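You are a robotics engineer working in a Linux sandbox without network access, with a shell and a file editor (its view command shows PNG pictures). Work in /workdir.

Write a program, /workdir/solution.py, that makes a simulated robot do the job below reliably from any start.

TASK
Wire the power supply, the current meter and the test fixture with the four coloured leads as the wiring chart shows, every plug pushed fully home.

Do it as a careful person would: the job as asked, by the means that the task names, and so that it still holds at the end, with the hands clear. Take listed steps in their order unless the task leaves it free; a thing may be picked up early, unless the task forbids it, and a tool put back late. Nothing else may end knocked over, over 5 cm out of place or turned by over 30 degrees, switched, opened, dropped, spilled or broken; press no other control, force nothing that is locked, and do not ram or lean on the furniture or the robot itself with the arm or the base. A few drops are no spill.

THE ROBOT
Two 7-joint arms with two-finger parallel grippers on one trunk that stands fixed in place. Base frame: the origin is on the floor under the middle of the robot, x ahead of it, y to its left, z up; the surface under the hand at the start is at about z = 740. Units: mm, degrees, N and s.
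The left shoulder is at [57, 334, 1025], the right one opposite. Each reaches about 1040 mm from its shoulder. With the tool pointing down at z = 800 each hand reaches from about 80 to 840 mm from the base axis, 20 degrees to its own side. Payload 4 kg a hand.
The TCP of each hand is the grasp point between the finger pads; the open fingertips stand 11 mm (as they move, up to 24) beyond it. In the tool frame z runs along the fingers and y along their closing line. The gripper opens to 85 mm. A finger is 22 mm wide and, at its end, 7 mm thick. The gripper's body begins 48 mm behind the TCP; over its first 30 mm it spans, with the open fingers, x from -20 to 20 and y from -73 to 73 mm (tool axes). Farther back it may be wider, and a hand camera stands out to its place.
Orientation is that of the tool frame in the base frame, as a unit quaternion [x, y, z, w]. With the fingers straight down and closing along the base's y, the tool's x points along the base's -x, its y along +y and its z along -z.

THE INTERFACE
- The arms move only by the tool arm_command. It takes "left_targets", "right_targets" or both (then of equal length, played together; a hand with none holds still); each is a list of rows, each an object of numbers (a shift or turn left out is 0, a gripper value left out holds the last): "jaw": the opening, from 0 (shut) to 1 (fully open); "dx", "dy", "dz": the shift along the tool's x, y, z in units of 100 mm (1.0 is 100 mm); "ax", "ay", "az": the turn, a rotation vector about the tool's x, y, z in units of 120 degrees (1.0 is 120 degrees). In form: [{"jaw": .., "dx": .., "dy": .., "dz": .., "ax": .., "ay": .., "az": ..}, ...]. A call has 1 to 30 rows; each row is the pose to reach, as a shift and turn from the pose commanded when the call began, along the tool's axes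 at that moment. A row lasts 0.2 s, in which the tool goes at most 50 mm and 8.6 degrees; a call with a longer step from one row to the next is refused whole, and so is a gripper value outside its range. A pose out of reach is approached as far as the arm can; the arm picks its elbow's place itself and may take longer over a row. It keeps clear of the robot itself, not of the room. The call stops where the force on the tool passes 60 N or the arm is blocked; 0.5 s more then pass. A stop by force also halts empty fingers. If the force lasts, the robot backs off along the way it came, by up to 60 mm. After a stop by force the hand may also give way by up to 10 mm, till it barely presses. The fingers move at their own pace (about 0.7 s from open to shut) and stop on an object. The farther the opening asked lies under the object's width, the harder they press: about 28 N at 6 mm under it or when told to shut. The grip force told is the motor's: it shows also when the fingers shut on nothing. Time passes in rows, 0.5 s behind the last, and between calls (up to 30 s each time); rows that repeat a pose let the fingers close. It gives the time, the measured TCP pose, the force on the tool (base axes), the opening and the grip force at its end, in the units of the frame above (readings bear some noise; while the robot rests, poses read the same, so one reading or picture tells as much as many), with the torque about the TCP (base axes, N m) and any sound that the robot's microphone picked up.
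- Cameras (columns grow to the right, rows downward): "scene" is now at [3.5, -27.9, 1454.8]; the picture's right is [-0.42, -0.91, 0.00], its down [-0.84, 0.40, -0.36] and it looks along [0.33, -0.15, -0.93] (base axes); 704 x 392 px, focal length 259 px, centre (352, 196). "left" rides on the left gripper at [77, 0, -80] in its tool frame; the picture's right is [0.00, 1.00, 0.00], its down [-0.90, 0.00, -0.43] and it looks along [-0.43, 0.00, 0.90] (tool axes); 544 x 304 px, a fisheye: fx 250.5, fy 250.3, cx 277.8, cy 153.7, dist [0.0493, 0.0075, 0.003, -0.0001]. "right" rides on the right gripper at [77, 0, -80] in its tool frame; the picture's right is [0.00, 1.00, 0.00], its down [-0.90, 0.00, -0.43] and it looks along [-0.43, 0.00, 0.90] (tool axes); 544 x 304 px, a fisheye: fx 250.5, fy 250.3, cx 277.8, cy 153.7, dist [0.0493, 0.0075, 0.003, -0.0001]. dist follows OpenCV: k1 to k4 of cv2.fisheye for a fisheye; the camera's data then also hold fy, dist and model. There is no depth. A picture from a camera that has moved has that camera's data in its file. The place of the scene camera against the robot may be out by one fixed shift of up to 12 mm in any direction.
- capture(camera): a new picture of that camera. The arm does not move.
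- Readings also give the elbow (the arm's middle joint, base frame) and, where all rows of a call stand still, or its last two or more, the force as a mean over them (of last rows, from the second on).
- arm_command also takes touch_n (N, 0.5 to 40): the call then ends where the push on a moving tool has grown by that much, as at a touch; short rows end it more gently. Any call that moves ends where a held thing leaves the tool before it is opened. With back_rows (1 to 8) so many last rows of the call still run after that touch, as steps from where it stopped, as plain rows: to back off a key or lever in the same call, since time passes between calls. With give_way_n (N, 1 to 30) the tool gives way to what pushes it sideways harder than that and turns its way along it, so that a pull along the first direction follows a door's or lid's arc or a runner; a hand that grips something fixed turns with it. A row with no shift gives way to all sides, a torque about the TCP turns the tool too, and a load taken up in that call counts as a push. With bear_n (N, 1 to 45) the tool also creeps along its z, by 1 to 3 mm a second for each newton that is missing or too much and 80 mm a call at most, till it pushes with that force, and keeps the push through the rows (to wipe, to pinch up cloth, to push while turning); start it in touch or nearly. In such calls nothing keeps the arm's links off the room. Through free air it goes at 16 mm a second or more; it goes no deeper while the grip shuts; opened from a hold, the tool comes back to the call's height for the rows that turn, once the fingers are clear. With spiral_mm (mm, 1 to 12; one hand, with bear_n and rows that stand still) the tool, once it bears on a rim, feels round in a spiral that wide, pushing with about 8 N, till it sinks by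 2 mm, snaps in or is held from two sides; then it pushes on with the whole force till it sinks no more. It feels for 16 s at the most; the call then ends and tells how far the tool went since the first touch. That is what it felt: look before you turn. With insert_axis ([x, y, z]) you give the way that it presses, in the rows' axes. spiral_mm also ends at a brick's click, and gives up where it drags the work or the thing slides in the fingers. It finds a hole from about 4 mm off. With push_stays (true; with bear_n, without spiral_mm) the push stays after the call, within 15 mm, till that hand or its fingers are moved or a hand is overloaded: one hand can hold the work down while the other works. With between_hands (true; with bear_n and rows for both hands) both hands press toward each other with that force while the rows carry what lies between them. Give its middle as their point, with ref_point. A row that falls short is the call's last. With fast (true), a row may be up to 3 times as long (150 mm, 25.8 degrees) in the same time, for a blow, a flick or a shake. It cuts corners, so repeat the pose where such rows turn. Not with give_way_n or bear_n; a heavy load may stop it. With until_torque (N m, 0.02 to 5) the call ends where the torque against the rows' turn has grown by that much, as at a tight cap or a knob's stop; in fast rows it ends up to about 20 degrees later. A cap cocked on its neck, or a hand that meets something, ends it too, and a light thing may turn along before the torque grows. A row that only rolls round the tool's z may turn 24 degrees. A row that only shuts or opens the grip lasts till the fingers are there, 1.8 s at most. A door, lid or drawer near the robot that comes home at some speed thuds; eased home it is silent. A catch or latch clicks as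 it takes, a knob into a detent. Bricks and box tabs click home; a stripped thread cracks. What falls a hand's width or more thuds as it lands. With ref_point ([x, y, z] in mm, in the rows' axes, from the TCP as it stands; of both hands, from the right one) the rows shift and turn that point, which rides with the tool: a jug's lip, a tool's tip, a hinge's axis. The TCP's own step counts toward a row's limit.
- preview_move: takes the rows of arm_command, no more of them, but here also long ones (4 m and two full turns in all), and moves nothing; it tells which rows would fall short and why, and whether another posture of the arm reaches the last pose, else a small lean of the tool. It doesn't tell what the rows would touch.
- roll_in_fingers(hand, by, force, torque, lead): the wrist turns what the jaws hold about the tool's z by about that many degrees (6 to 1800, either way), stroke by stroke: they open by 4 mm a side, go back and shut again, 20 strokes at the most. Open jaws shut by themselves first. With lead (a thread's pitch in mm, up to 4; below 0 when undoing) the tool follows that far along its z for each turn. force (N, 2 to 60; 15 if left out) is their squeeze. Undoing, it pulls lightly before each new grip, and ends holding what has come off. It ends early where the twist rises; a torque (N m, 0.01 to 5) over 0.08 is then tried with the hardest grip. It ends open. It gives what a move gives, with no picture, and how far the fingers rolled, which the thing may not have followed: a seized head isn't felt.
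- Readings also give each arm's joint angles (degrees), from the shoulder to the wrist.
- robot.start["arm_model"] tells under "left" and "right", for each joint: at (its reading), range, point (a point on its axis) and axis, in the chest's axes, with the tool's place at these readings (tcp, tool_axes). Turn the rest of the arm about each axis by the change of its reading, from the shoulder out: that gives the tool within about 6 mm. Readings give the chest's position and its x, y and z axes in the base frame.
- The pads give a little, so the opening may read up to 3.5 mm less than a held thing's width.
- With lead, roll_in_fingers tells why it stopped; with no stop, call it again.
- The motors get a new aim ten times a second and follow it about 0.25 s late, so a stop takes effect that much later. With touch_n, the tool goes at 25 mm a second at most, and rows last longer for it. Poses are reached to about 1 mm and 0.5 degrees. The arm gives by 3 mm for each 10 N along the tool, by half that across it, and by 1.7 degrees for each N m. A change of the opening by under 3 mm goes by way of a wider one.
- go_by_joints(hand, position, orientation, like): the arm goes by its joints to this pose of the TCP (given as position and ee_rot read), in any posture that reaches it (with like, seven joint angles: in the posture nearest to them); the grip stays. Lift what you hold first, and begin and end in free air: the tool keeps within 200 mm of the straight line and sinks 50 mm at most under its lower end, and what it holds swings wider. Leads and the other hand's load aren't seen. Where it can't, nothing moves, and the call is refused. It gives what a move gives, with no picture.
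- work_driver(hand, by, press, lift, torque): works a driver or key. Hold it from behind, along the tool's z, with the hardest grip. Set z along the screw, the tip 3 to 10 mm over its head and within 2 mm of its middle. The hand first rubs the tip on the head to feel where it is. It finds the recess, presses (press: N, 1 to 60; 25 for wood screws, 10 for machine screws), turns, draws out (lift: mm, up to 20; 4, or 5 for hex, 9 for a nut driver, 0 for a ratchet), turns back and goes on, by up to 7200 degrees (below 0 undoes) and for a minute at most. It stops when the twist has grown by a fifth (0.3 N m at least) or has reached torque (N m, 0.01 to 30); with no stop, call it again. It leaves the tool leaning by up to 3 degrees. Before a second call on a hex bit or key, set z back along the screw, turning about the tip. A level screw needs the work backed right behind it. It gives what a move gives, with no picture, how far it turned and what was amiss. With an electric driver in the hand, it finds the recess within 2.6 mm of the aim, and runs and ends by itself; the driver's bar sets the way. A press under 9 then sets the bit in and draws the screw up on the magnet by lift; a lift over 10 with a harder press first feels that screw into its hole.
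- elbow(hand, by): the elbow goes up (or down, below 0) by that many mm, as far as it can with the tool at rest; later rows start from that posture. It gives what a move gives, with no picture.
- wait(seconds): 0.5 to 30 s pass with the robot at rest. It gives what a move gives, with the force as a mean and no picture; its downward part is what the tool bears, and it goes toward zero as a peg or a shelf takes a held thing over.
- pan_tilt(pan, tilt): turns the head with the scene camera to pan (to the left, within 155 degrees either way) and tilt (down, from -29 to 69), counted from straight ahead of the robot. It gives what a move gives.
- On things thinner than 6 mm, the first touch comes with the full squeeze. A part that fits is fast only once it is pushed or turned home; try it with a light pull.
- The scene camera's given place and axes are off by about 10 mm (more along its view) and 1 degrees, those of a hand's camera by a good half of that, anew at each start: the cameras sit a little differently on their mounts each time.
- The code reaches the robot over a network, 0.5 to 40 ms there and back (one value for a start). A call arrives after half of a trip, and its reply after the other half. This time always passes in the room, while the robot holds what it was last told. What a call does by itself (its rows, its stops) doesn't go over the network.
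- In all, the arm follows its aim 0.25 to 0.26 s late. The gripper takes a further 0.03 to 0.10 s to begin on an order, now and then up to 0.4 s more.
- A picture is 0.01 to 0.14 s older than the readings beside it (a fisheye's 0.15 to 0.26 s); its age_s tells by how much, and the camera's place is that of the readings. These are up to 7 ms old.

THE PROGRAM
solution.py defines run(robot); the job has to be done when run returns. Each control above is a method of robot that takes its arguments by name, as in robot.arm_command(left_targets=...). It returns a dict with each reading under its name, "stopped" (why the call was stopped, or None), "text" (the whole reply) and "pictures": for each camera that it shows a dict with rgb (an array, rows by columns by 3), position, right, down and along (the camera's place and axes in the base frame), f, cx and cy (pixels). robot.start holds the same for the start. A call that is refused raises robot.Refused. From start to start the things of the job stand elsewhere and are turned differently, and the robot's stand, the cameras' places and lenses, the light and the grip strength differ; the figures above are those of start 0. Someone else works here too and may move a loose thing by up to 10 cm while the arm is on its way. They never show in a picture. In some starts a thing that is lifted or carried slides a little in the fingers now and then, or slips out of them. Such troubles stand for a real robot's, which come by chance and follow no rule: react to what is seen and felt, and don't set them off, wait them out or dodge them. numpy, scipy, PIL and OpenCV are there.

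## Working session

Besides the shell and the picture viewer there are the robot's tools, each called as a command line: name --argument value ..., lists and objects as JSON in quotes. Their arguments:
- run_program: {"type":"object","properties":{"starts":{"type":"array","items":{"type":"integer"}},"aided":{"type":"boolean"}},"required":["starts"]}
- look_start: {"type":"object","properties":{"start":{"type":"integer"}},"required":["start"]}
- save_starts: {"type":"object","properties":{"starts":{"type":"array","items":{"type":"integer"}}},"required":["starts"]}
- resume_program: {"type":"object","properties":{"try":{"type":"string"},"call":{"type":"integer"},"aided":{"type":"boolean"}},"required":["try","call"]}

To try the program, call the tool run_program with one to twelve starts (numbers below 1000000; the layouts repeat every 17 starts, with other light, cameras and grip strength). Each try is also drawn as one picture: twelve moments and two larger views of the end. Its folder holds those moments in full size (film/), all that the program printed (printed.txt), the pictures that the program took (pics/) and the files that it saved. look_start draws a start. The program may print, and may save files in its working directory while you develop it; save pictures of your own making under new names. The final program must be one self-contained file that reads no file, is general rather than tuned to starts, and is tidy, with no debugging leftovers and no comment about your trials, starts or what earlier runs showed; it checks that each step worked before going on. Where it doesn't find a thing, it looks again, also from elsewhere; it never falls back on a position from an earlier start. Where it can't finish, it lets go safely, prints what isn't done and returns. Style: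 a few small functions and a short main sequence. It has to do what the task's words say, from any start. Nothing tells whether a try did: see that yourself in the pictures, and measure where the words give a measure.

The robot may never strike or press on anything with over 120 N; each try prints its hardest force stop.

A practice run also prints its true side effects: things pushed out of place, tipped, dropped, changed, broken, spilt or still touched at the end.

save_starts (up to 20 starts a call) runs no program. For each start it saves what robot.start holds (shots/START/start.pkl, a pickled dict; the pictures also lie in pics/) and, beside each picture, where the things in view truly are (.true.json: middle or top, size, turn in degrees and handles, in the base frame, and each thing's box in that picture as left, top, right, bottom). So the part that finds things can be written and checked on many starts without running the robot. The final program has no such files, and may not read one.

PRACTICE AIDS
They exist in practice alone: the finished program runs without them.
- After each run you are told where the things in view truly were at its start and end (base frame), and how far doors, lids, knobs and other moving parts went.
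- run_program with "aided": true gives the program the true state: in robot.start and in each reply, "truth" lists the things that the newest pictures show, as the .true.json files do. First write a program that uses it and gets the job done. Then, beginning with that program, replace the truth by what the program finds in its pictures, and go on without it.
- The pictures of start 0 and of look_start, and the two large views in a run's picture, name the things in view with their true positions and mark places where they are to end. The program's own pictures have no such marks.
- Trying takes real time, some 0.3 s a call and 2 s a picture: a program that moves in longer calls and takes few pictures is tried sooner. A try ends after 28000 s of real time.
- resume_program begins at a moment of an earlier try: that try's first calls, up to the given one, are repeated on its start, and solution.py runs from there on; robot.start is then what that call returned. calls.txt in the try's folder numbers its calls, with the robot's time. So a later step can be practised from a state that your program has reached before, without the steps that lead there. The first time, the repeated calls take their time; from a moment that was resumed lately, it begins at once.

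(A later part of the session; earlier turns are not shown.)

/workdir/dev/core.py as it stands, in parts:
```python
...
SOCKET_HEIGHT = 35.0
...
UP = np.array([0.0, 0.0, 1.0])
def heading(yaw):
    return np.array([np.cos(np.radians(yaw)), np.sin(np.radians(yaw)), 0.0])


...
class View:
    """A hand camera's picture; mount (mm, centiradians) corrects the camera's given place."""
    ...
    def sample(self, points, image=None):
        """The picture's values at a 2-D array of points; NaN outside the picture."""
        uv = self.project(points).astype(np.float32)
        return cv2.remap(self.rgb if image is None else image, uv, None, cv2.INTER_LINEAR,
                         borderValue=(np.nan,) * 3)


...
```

```bash
cd /workdir; cut -c1-330 runs/005_start15/out.txt
```

```text
survey 45 0 [('blue', [-96, 211, 6], 5.0, 90), ('blue', [-90, 133, 6], 5.0, 90), ('red', [-79, 84, 6], 7.0, 90), ('red', [-70, 6, 6], 7.0, 90), ('black', [-99, -29, 6], -3.0, 90), ('black', [-103, -107, 6], -3.0, 90), ('yellow', [-131, -150, 6], -4.0, 90), ('yellow', [-137, -228, 6], -4.0, 90)]
take blue supply 5 V right [16.6 47.7]
 shut [ 0.8 -0.4  0.5] 12.5 [0.  0.3 0.1]
   lift 63 [-8.8  0.5 24.4] 4.0 90 12.5 [-0.2  0.3  0.1] [ 36  53 -46  85  59  59  83]
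   carried 66 [-8.4 -0.6 24. ] 0.0 90 11.7 [-0.5 -0.4  0.1] [ 34  56 -46  78  59  63  86]
   front 70 [-8.2 -0.  24.4] 0.0 90 11.7 [-0.1  0.3 -0.5] [ 34  59 -44  76  60  61  87]
   first 4.7 [-1.2  0.4  0. ]
   # 72 arm_command ['heard: snap']
   second 15.8 [-7.  -0.6  3.7]
   home 74 [-8.8 -0.1 24.1] 0.0 90 11.7 [-7.  -1.4  3.3] [ 33  60 -44  72  59  62  91]
   after [-7.3  0.6  0.9]
survey 87 1 [('blue', [-87, 221, 6], 14.0, 90), ('red', [-79, 84, 6], 7.0, 90), ('red', [-70, 6, 6], 7.0, 90), ('black', [-99, -29, 6], -3.0, 90), ('black', [-103, -107, 6], -3.0, 90), ('yellow', [-131, -150, 6], -4.0, 90), ('yellow', [-137, -228, 6], -4.0, 90)]
take red meter AMP right [36.2 38.1]
 shut [-0.4  0.3  0.7] 12.3 [-0.1  0.5  0.1]
   lift 107 [-10.   -0.   24.7] 6.0 90 12.3 [-0.1  0.   0. ] [ 16  49 -54 105  68  54  81]
   carried 110 [-10.5   0.3  24.3] 0.0 90 11.9 [ 0.9 -0.4  0.5] [ 20  51 -52  96  65  58  80]
   front 116 [-9.8 -0.4 24.4] 0.0 90 11.9 [-0.4 -0.1 -0.1] [ 20  54 -50  95  68  56  79]
   first 2.8 [-5.2 -0.2  1.5]
   # 118 arm_command ['the right tool went since the first touch: [6.8, 0.3, 0.6]', 'heard: snap', 'stopped in row 2 (right hand): it sank and bears again, or is held from two sides; the commanded pose is now the measured one']
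   spiral 16.6 [-1.2  0.3 -0.8]
   home 120 [-9.7 -0.4 24.6] 0.0 89 11.9 [-1.1 -0.6 -0.3] [ 19  57 -51  89  64  58  87]
   after [-7.6  0.6  0.9]
survey 133 2 [('blue', [-87, 221, 6], 14.0, 90), ('red', [-72, 89, 6], -1.0, 90), ('black', [-99, -29, 6], -3.0, 90), ('black', [-103, -107, 6], -3.0, 90), ('yellow', [-131, -150, 6], -4.0, 90), ('yellow', [-137, -228, 6], -4.0, 90)]
take black fixture GND right [45.8 20.3]
 shut [-0.  -0.2  0.1] 11.8 [-0.3  0.6 -0.2]
   lift 149 [-9.6  0.5 24.6] -3.0 90 11.8 [ 0.5 -0.1  0.3] [  4  43 -59 122  74  51  65]
   carried 152 [-8.8 -0.4 24.3] 0.0 90 11.8 [-0.1 -0.7 -0.3] [ -4  45 -59 118  73  50  80]
   front 159 [-9.8  0.1 23.8] 0.0 90 11.8 [ 0.7 -0.1  0.9] [ -3  49 -56 116  78  49  79]
   first 5.2 [-3.8 -0.6  3.1]
   # 161 arm_command ['heard: snap']
   second 15.3 [-12.1  -0.3   4.8]
   home 163 [-9.9  0.1 24.4] 0.0 90 11.8 [-12.4  -0.7   5.2] [ -4  51 -56 112  76  49  84]
   after [-7.1  0.6  0.9]
survey 176 3 [('blue', [-87, 221, 6], 14.0, 90), ('red', [-72, 89, 6], -1.0, 90), ('black', [-93, -19, 6], 19.0, 90), ('yellow', [-131, -150, 6], -4.0, 90), ('yellow', [-137, -228, 6], -4.0, 90)]
take yellow fixture 12 V left [47.8 11.4]
 shut [-0.3  0.2 -0.3] 12.6 [-0.3 -0.5 -0.1]
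   lift 196 [-9.9 -0.3 24. ] -3.0 91 12.6 [ 1.4  0.1 -0.3] [ 37  52 -48  90  61  60  75]
   carried 199 [-10.5   0.2  24.2] 1.0 91 12.0 [-0.5 -0.1 -0.4] [ 35  57 -47  76  59  64  85]
   front 206 [-10.    0.2  23.3] 0.0 91 12.0 [-0.3  0.7  1. ] [ 35  60 -45  74  61  62  86]
   first 4.1 [-1.9  0.9  0.6]
   # 208 arm_command ['heard: snap']
   second 16.2 [-9.9  5.   1.9]
   home 210 [-10.7   0.   23.6] 0.0 91 12.0 [-7.8  5.6  2. ] [ 33  62 -46  70  61  64  90]
   after [-7.3  0.6  0.9]
survey 223 4 [('blue', [-87, 221, 6], 14.0, 90), ('red', [-72, 89, 6], -1.0, 90), ('black', [-59, 16, 6], 74.0, 90), ('yellow', [-114, -263, 6], -32.0, 90)]
take black supply GND left [32.6  9.7]
 shut [-0.2  0.2 -0.3] 12.5 [-1.1 -0.1 -0.5]
   lift 243 [-8.8 -0.1 23.3] 74.0 90 12.5 [0.1 0.9 0.1] [ 22  54 -46  84  49  73  23]
   carried 246 [-8.4  0.5 23.6] 1.0 89 12.5 [0.4 0.1 0.2] [ -3  47 -61 117  74  52  77]
   front 253 [-8.4 -0.4 23.6] 0.0 89 12.5 [0.3 0.7 0.6] [ -2  51 -58 115  78  52  77]
   # 254 arm_command ["stopped in row 12 (left hand): the force on the tool changed by as much as was asked; the commanded pose now lies on the row's line, as far along as the tool got"]
   first 0.4 [-0.8 -0.4 -0.3]
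   # 255 arm_command ['the left tool went since the first touch: [15.7, 2.3, 2.6]', 'heard: snap', 'stopped in row 2 (left hand): it sank and bears again, or is held from two sides; the commanded pose is now the measured one']
   spiral 15.9 [-1.9  0.1 -1.3]
   home 257 [-8.7 -0.2 23.4] 1.0 87 12.5 [-0.9 -1.  -0.7] [ -4  52 -58 110  75  53  85]
   after [-7.4  0.6  0.9]
survey 270 5 [('blue', [-87, 221, 6], 14.0, 90), ('red', [-70, 91, 6], 1.0, 90), ('yellow', [-114, -263, 6], -32.0, 90)]
take red supply 12 V left [23.4 46.5]
 shut [-0.1 -3.1  2.6] 12.8 [-0.5 -2.9 10. ]
   lift 290 [-8.7  1.4 28.2] 3.0 85 12.8 [ 1.3  0.8 -2.9] [  1  44 -56 119  73  49  74]
   carried 293 [-7.1 -0.  31.3] -1.0 76 12.3 [-1.4 -0.1 -0.6] [-13  42 -59 123  73  46  84]
   front 296 [-6.9 -0.1 30.7] -2.0 76 12.3 [-0.5  0.  -0.7] [-12  45 -55 121  78  44  83]
   # 297 arm_command ["stopped in row 12 (left hand): the force on the tool changed by as much as was asked; the commanded pose now lies on the row's line, as far along as the tool got"]
   first 1.5 [-0.9  0.1  0.6]
   # 298 arm_command ['the left tool went since the first touch: [22.8, 1.9, 0.9]', 'stopped in row 2 (left hand): it sank and bears again, or is held from two sides; the commanded pose is now the measured one']
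   spiral 21.2 [-0.4 -0.1 -0.8]
   home 300 [ 5.1 -0.3 38.7] 0.0 26 12.0 [-0.8  0.3 -0.7] [-15  50 -58 110  65  50 102]
   after [-29.2  -1.4 -29.1]
survey 313 5 [('blue', [-87, 221, 6], 15.0, 90), ('red', [-30, 163, 6], 7.0, 90), ('yellow', [-114, -263, 6], -32.0, 90)]
take red supply 12 V left [23.4 46.5]
 shut [ 0.1 -0.4  0.3] 12.3 [-0.1  0.8  0.5]
   lift 328 [-9.  -0.4 23.7] 7.0 90 12.3 [ 0.  -0.2 -0.6] [-11  44 -57 119  73  48  79]
   carried 331 [-9.5 -0.6 23.7] 0.0 89 12.3 [-0.4  0.4 -0.3] [-14  43 -59 123  74  46  83]
   front 334 [-10.    0.2  24. ] 0.0 90 12.3 [-0.5  0.1  0.1] [-11  47 -55 122  81  44  81]
   first 5.2 [-1.7  0.7  2.8]
   second 15.3 [-9.4  1.4  4.7]
   home 338 [-9.5 -0.1 23.5] -1.0 92 12.3 [-10.2   0.6   4.5] [-12  48 -55 118  78  45  86]
   after [-8.2  0.6  0.9]
survey 351 6 [('blue', [-86, 222, 6], 16.0, 90), ('yellow', [-114, -263, 6], -32.0, 90)]
take yellow meter COM left [43.7  8.9]
 shut [ 1.  -0.3  0. ] 12.0 [0.  0.  0.5]
   lift 368 [-9.2 -0.3 23.4] -32.0 90 12.0 [-0.4  0.9 -0.7] [ 44  58 -43  71  55  58 114]
   carried 371 [-8.6  0.  23.3] 0.0 90 12.4 [-0.6 -0.1 -0.4] [ 22  41 -36 105  54  42  88]
   front 374 [-8.3 -0.2 24.2] 0.0 91 12.4 [ 0.4 -0.6  0. ] [ 23  44 -33 103  58  40  86]
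   # 375 arm_command ["stopped in row 12 (left hand): the force on the tool changed by as much as was asked; the commanded pose now lies on the row's line, as far along as the tool got"]
   first 1.4 [-1.7  0.3  1.2]
   # 376 arm_command ['the left tool went since the first touch: [14.7, 0.2, 1.6]', 'heard: snap', 'stopped in row 2 (left hand): it sank and bears again, or is held from two sides; the commanded pose is now the measured one']
   spiral 15.9 [ 0.3 -0.3 -0.4]
   home 378 [-8.3  0.2 23.9] 0.0 89 12.0 [-0.6 -0.1  0.1] [ 20  47 -35  98  54  44  94]
   after [-7.7  0.6  0.9]
survey 391 7 [('blue', [-86, 222, 6], 16.0, 90)]
take blue fixture 5 V right [11.1 35.4]
 shut [ 0.4 -0.4  0. ] 12.5 [-0.6  0.3  0.1]
   lift 409 [-9.4  0.2 24.2] 16.0 90 12.5 [ 0.7 -0.2 -0.8] [ 44  60 -44  67  56  63 100]
   carried 412 [-8.5 -0.3 24. ] 0.0 90 12.5 [ 0.2  0.6 -0.4] [ 10  38 -40 114  61  39  87]
   front 417 [-9.  -0.1 24.2] 1.0 90 12.5 [-0.1 -0.3  0.1] [ 11  42 -37 112  65  37  86]
   first 4.3 [-2.7 -1.   3.6]
   # 419 arm_command ['heard: snap']
   second 15.6 [-9.1 -0.3  2.2]
   home 421 [-8.4 -0.2 23.9] 1.0 90 12.5 [-9.7 -0.9  3.2] [  9  44 -39 108  63  39  90]
   after [-8.   0.6  0.9]
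survey 434 8 []
```

```bash
cd /workdir; awk '{d=$2-t; t=$2; s[$4]+=d; n[$4]++} END{for(k in s) print k, n[k], s[k]}' runs/005_start15/calls.txt; sed -n 1,87p runs/005_start15/calls.txt | awk '{d=$2-t; t=$2; printf "%s:%s:%.1f ", $1, substr($4,1,3), d}'; cat > dev/logs.py <<'EOF'
import sys, pickle, numpy as np, cv2
sys.path.insert(0,'dev')
from core import View
def load(run):
    log=pickle.load(open(f'runs/{run}/log.pkl','rb')); out=[]; row=None
    for e in log:
        if e['tag']=='row': row=e['row']; continue
        if 'pic' not in e: continue
        pic=dict(e['pic']); pic['rgb']=cv2.imdecode(pic['rgb'],1); e['picture']=pic; e['view']=View(pic,e['mount']); e['row']=row; out.append(e)
    return out
def plugs(e):
    return [dict(colour=x['name'].split()[0], c=np.array(x['centre']), yaw=(x['yaw']+270)%360-180, tilt=x['tilt']) for x in e['truth'] if x['name'].endswith(' plug')]
def sheet(ims,cols,path='tmp/a.png'):
    ims=[np.clip(np.nan_to_num(i),0,255).astype('u1') for i in ims]
    while len(ims)%cols: ims.append(np.zeros_like(ims[0]))
    cv2.imwrite(path,np.vstack([np.hstack(ims[i:i+cols]) for i in range(0,len(ims),cols)])[...,::-1])
EOF
python3 - <<'EOF'
import sys; sys.path.insert(0,'dev')
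from logs import *
L=load('005_start15')
sv=[e for e in L if e['tag']=='survey']
ims=[cv2.rotate(e['view'].rgb,cv2.ROTATE_180) for e in sv[2::2]]
sheet(ims,3)
EOF
```

```text
wait 94 96
capture 94 2.1
go_by_joints 29 119.3
arm_command 218 318.9
1:go_:9.9 2:go_:3.5 3:go_:6.0 4:wai:1.1 5:cap:0.0 6:go_:2.0 7:wai:1.0 8:cap:0.1 9:arm:1.3 10:wai:1.0 11:cap:0.0 12:arm:2.3 13:wai:1.0 14:cap:0.1 15:arm:2.1 16:wai:1.1 17:cap:0.0 18:arm:1.5 19:wai:1.0 20:cap:0.1 21:go_:4.2 22:go_:6.7 23:wai:1.0 24:cap:0.1 25:arm:1.4 26:wai:1.1 27:cap:0.0 28:arm:2.2 29:wai:1.0 30:cap:0.0 31:arm:2.2 32:wai:1.0 33:cap:0.0 34:arm:1.6 35:wai:1.0 36:cap:0.0 37:go_:4.1 38:arm:8.0 39:go_:3.7 40:wai:1.0 41:cap:0.0 42:arm:0.8 43:arm:2.1 44:wai:1.0 45:cap:0.1 46:go_:2.9 47:arm:1.3 48:arm:1.2 49:wai:1.0 50:cap:0.0 51:arm:1.0 52:arm:0.7 53:arm:2.3 54:arm:0.8 55:arm:0.7 56:arm:0.7 57:arm:1.0 58:wai:1.0 59:cap:0.0 60:arm:1.2 61:arm:1.3 62:wai:1.0 63:cap:0.0 64:arm:1.2 65:wai:1.0 66:cap:0.1 67:arm:1.3 68:arm:0.7 69:wai:1.1 70:cap:0.0 71:arm:3.0 72:arm:3.7 73:wai:1.0 74:cap:0.0 75:arm:1.4 76:arm:1.3 77:wai:1.1 78:cap:0.0 79:arm:1.1 80:arm:1.4 81:go_:2.5 82:wai:1.0 83:cap:0.1 84:arm:0.7 85:arm:2.1 86:wai:1.1 87:cap:0.0 
```

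View /workdir/tmp/a.png

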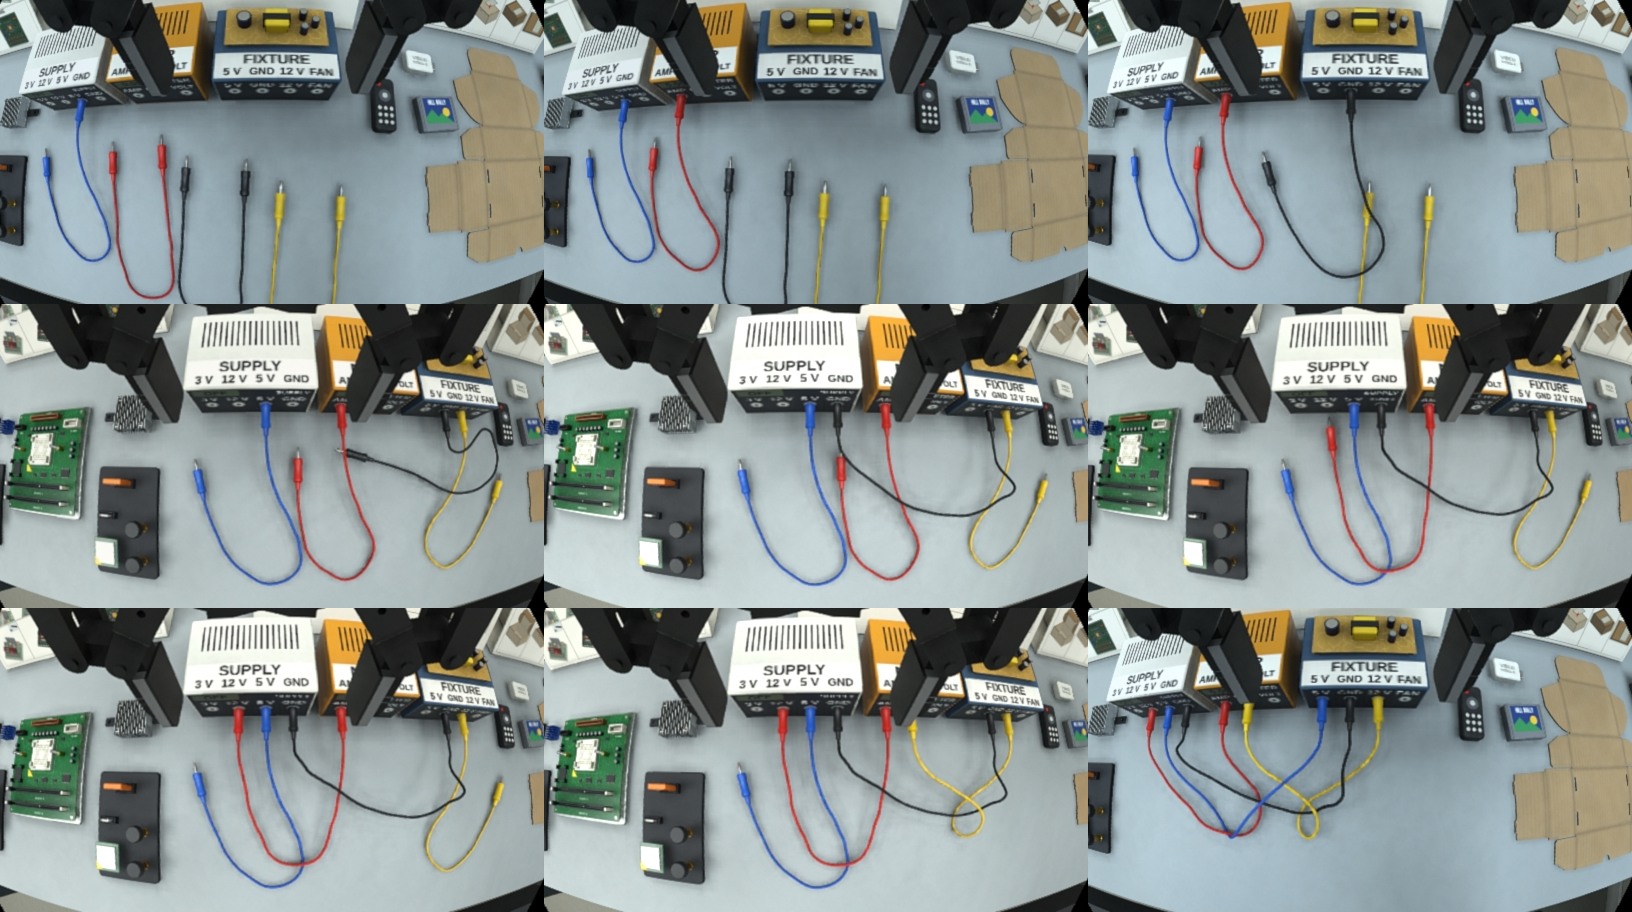

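```bash
cd /workdir; python3 - <<'EOF'
import sys; sys.path.insert(0,'dev')
from logs import *
L=load('005_start15')
ims=[]
for lo,hi in ((133,176),(223,270),(270,313),(176,223)):
    for e in L:
        if lo<e['n']<hi and e['tag'] in('hover','down','lift','carried','front','after'):
            im=cv2.rotate(e['view'].rgb,cv2.ROTATE_180)[30:210,200:335]
            ims.append(cv2.resize(255*(im/255)**.7,None,fx=2,fy=2,interpolation=cv2.INTER_CUBIC))
sheet(ims,6)
EOF
```

```text
(no output)
```

View /workdir/tmp/a.png

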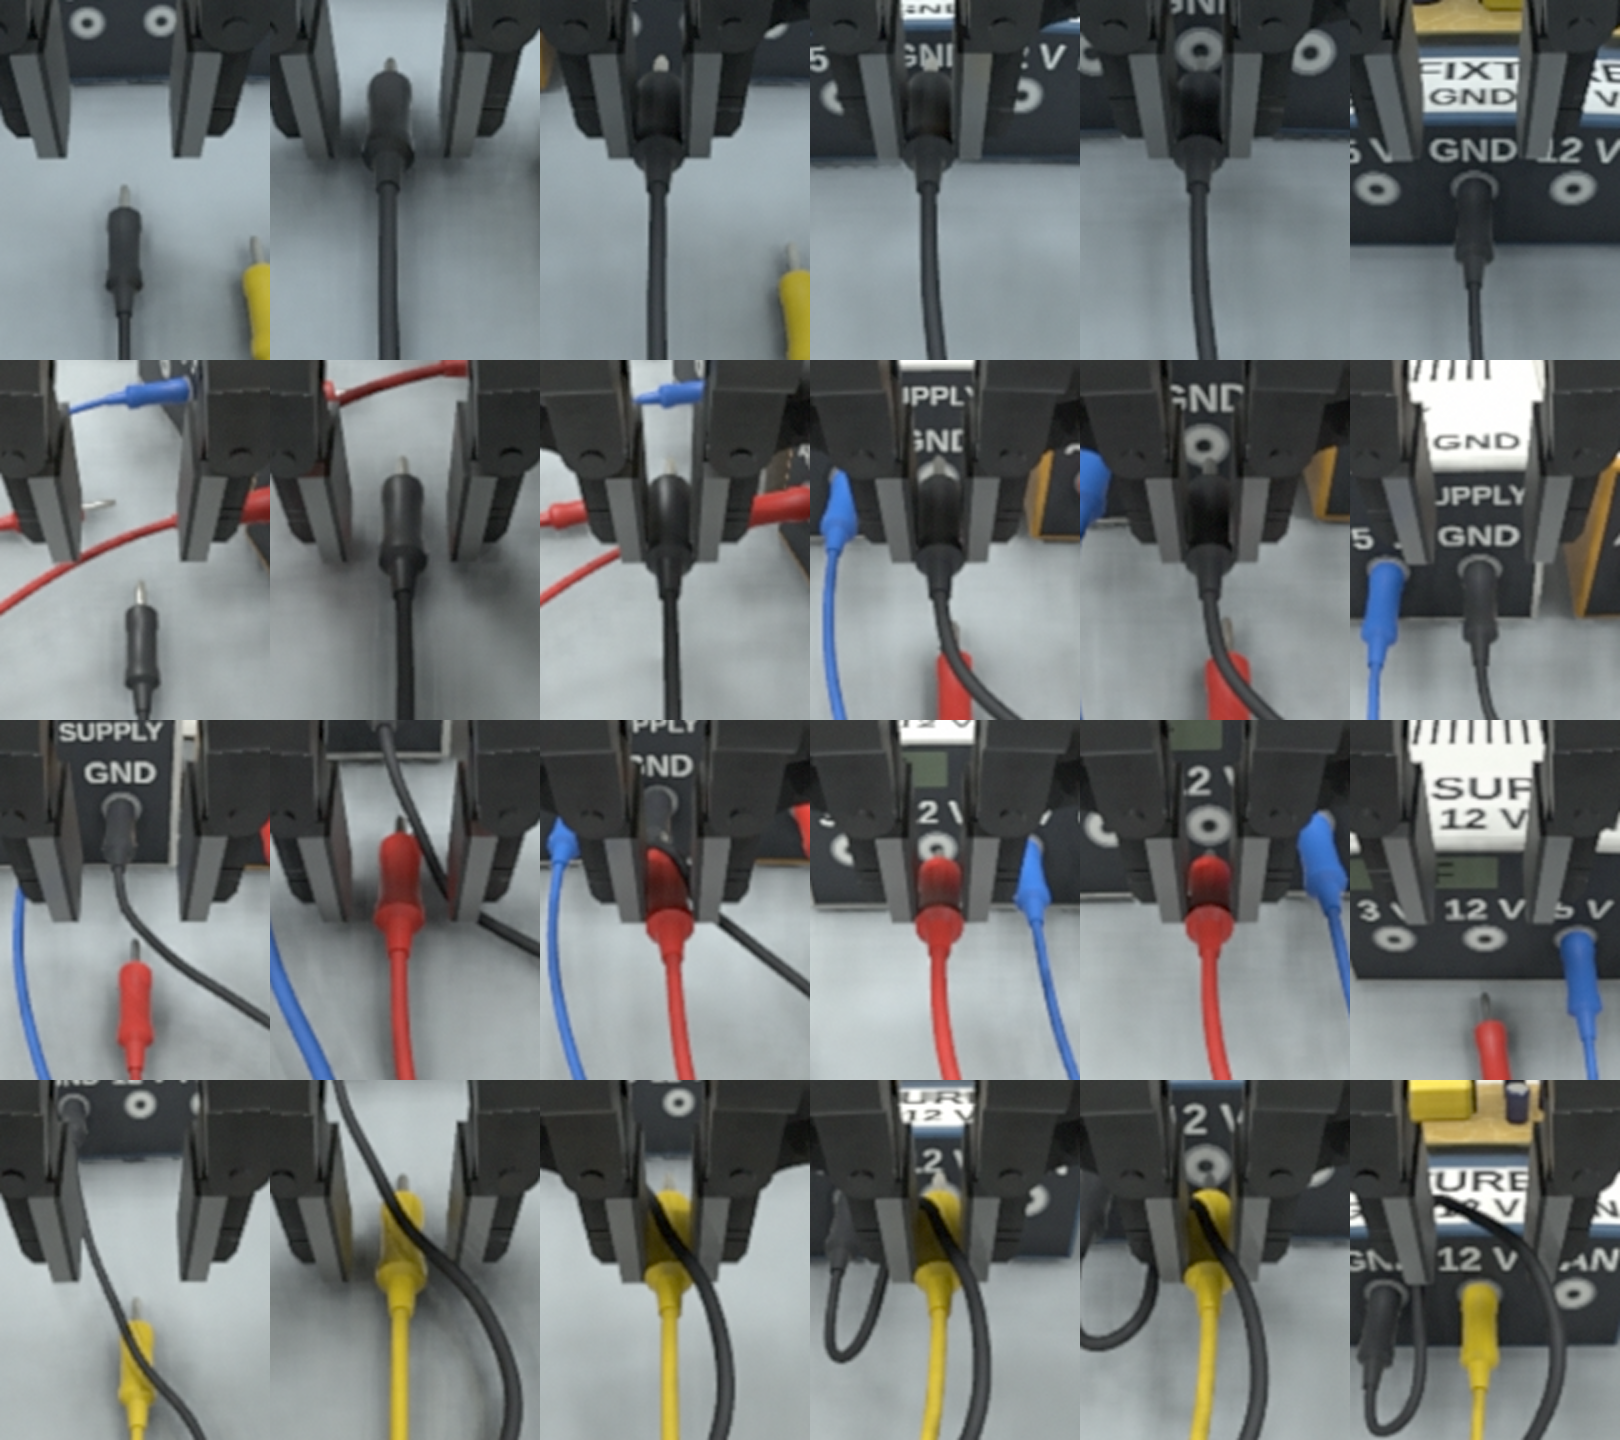

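```bash
cd /workdir; cat > dev/vis.py <<'EOF'
from core import *

# A plug's outline: radius against the distance back from the pin's tip (mm).
PROFILE = np.array([(15, 5.2), (16.5, 6), (21, 6), (25, 5.4), (38, 5.4), (42, 6), (44.5, 6), (47, 3.3), (56, 2.6),
                    (56.5, 1.9), (66, 1.9)])
MIDDLE = 31.0
RADIUS = 6.0


def grid(origin, *axes):
    """The points origin + a * u + b * v + ... for pairs (values, unit vector)."""
    values = np.meshgrid(*[a for a, _ in axes], indexing="ij")
    return origin + sum(v[..., None] * unit for v, (_, unit) in zip(values, axes))


def colour_maps(view, row):
    """For each lead's colour, how much each pixel shows it (about 0 to 1)."""
    table = view.sample(grid(row[:3] - SOCKET_HEIGHT * UP, (np.arange(-260, -5, 6.0), heading(row[3])),
                             (np.arange(-270, 270, 6.0), heading(row[3] + 90)))).reshape(-1, 3)
    table = table[np.isfinite(table[:, 0])]
    table = table[np.argsort(table.min(1))][len(table) * 6 // 10:len(table) * 9 // 10]
    r, g, b = np.moveaxis(view.rgb / np.median(table, 0), -1, 0)
    high, low = np.maximum(r, np.maximum(g, b)), np.minimum(r, np.minimum(g, b))
    maps = {"red": np.minimum(r - g, r - 2 * g + b) / 0.7, "yellow": np.minimum(g - b, 2 * g - r - b) / 0.45,
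            "blue": np.minimum(b - g, b - r) / 0.4, "black": (0.85 - high - (high - low)) / 0.45}
    return {colour: np.clip(value, 0, 1) for colour, value in maps.items()}
EOF
cat > dev/data.py <<'EOF'
import sys; sys.path.insert(0,'dev')
from logs import *
def old():
    out=[]
    for s in (1,3,4,8):
        log=pickle.load(open(f'runs/003_start{s}/log.pkl','rb')); S,c=pickle.load(open(f'tmp/cal{s}.pkl','rb'))
        out.append([dict(view=View(cap['pictures']['right'],c),truth=cap['truth'],row=np.r_[S[5],0],tag='old',n=s) for r,cap in log[10:13]])
    return out
EOF
python3 - <<'EOF'
import sys; sys.path.insert(0,'dev')
from data import *
from vis import *
L=load('005_start15')
es=[o[1] for o in old()]+[[e for e in L if e['tag']=='survey'][k] for k in (6,11)]+[e for e in L if e['tag']=='hover'][3:5]
ims=[]
for e in es:
    m=colour_maps(e['view'],e['row'])
    im=np.full(e['view'].rgb.shape,255.)
    for c,col in (('black',(0,0,0)),('red',(255,0,0)),('yellow',(0,200,0)),('blue',(0,0,255))):
        im=im*(1-m[c][...,None])+m[c][...,None]*np.array(col)
    ims.append(cv2.rotate(im,cv2.ROTATE_180))
sheet(ims,3)
EOF
```

```text
(no output)
```

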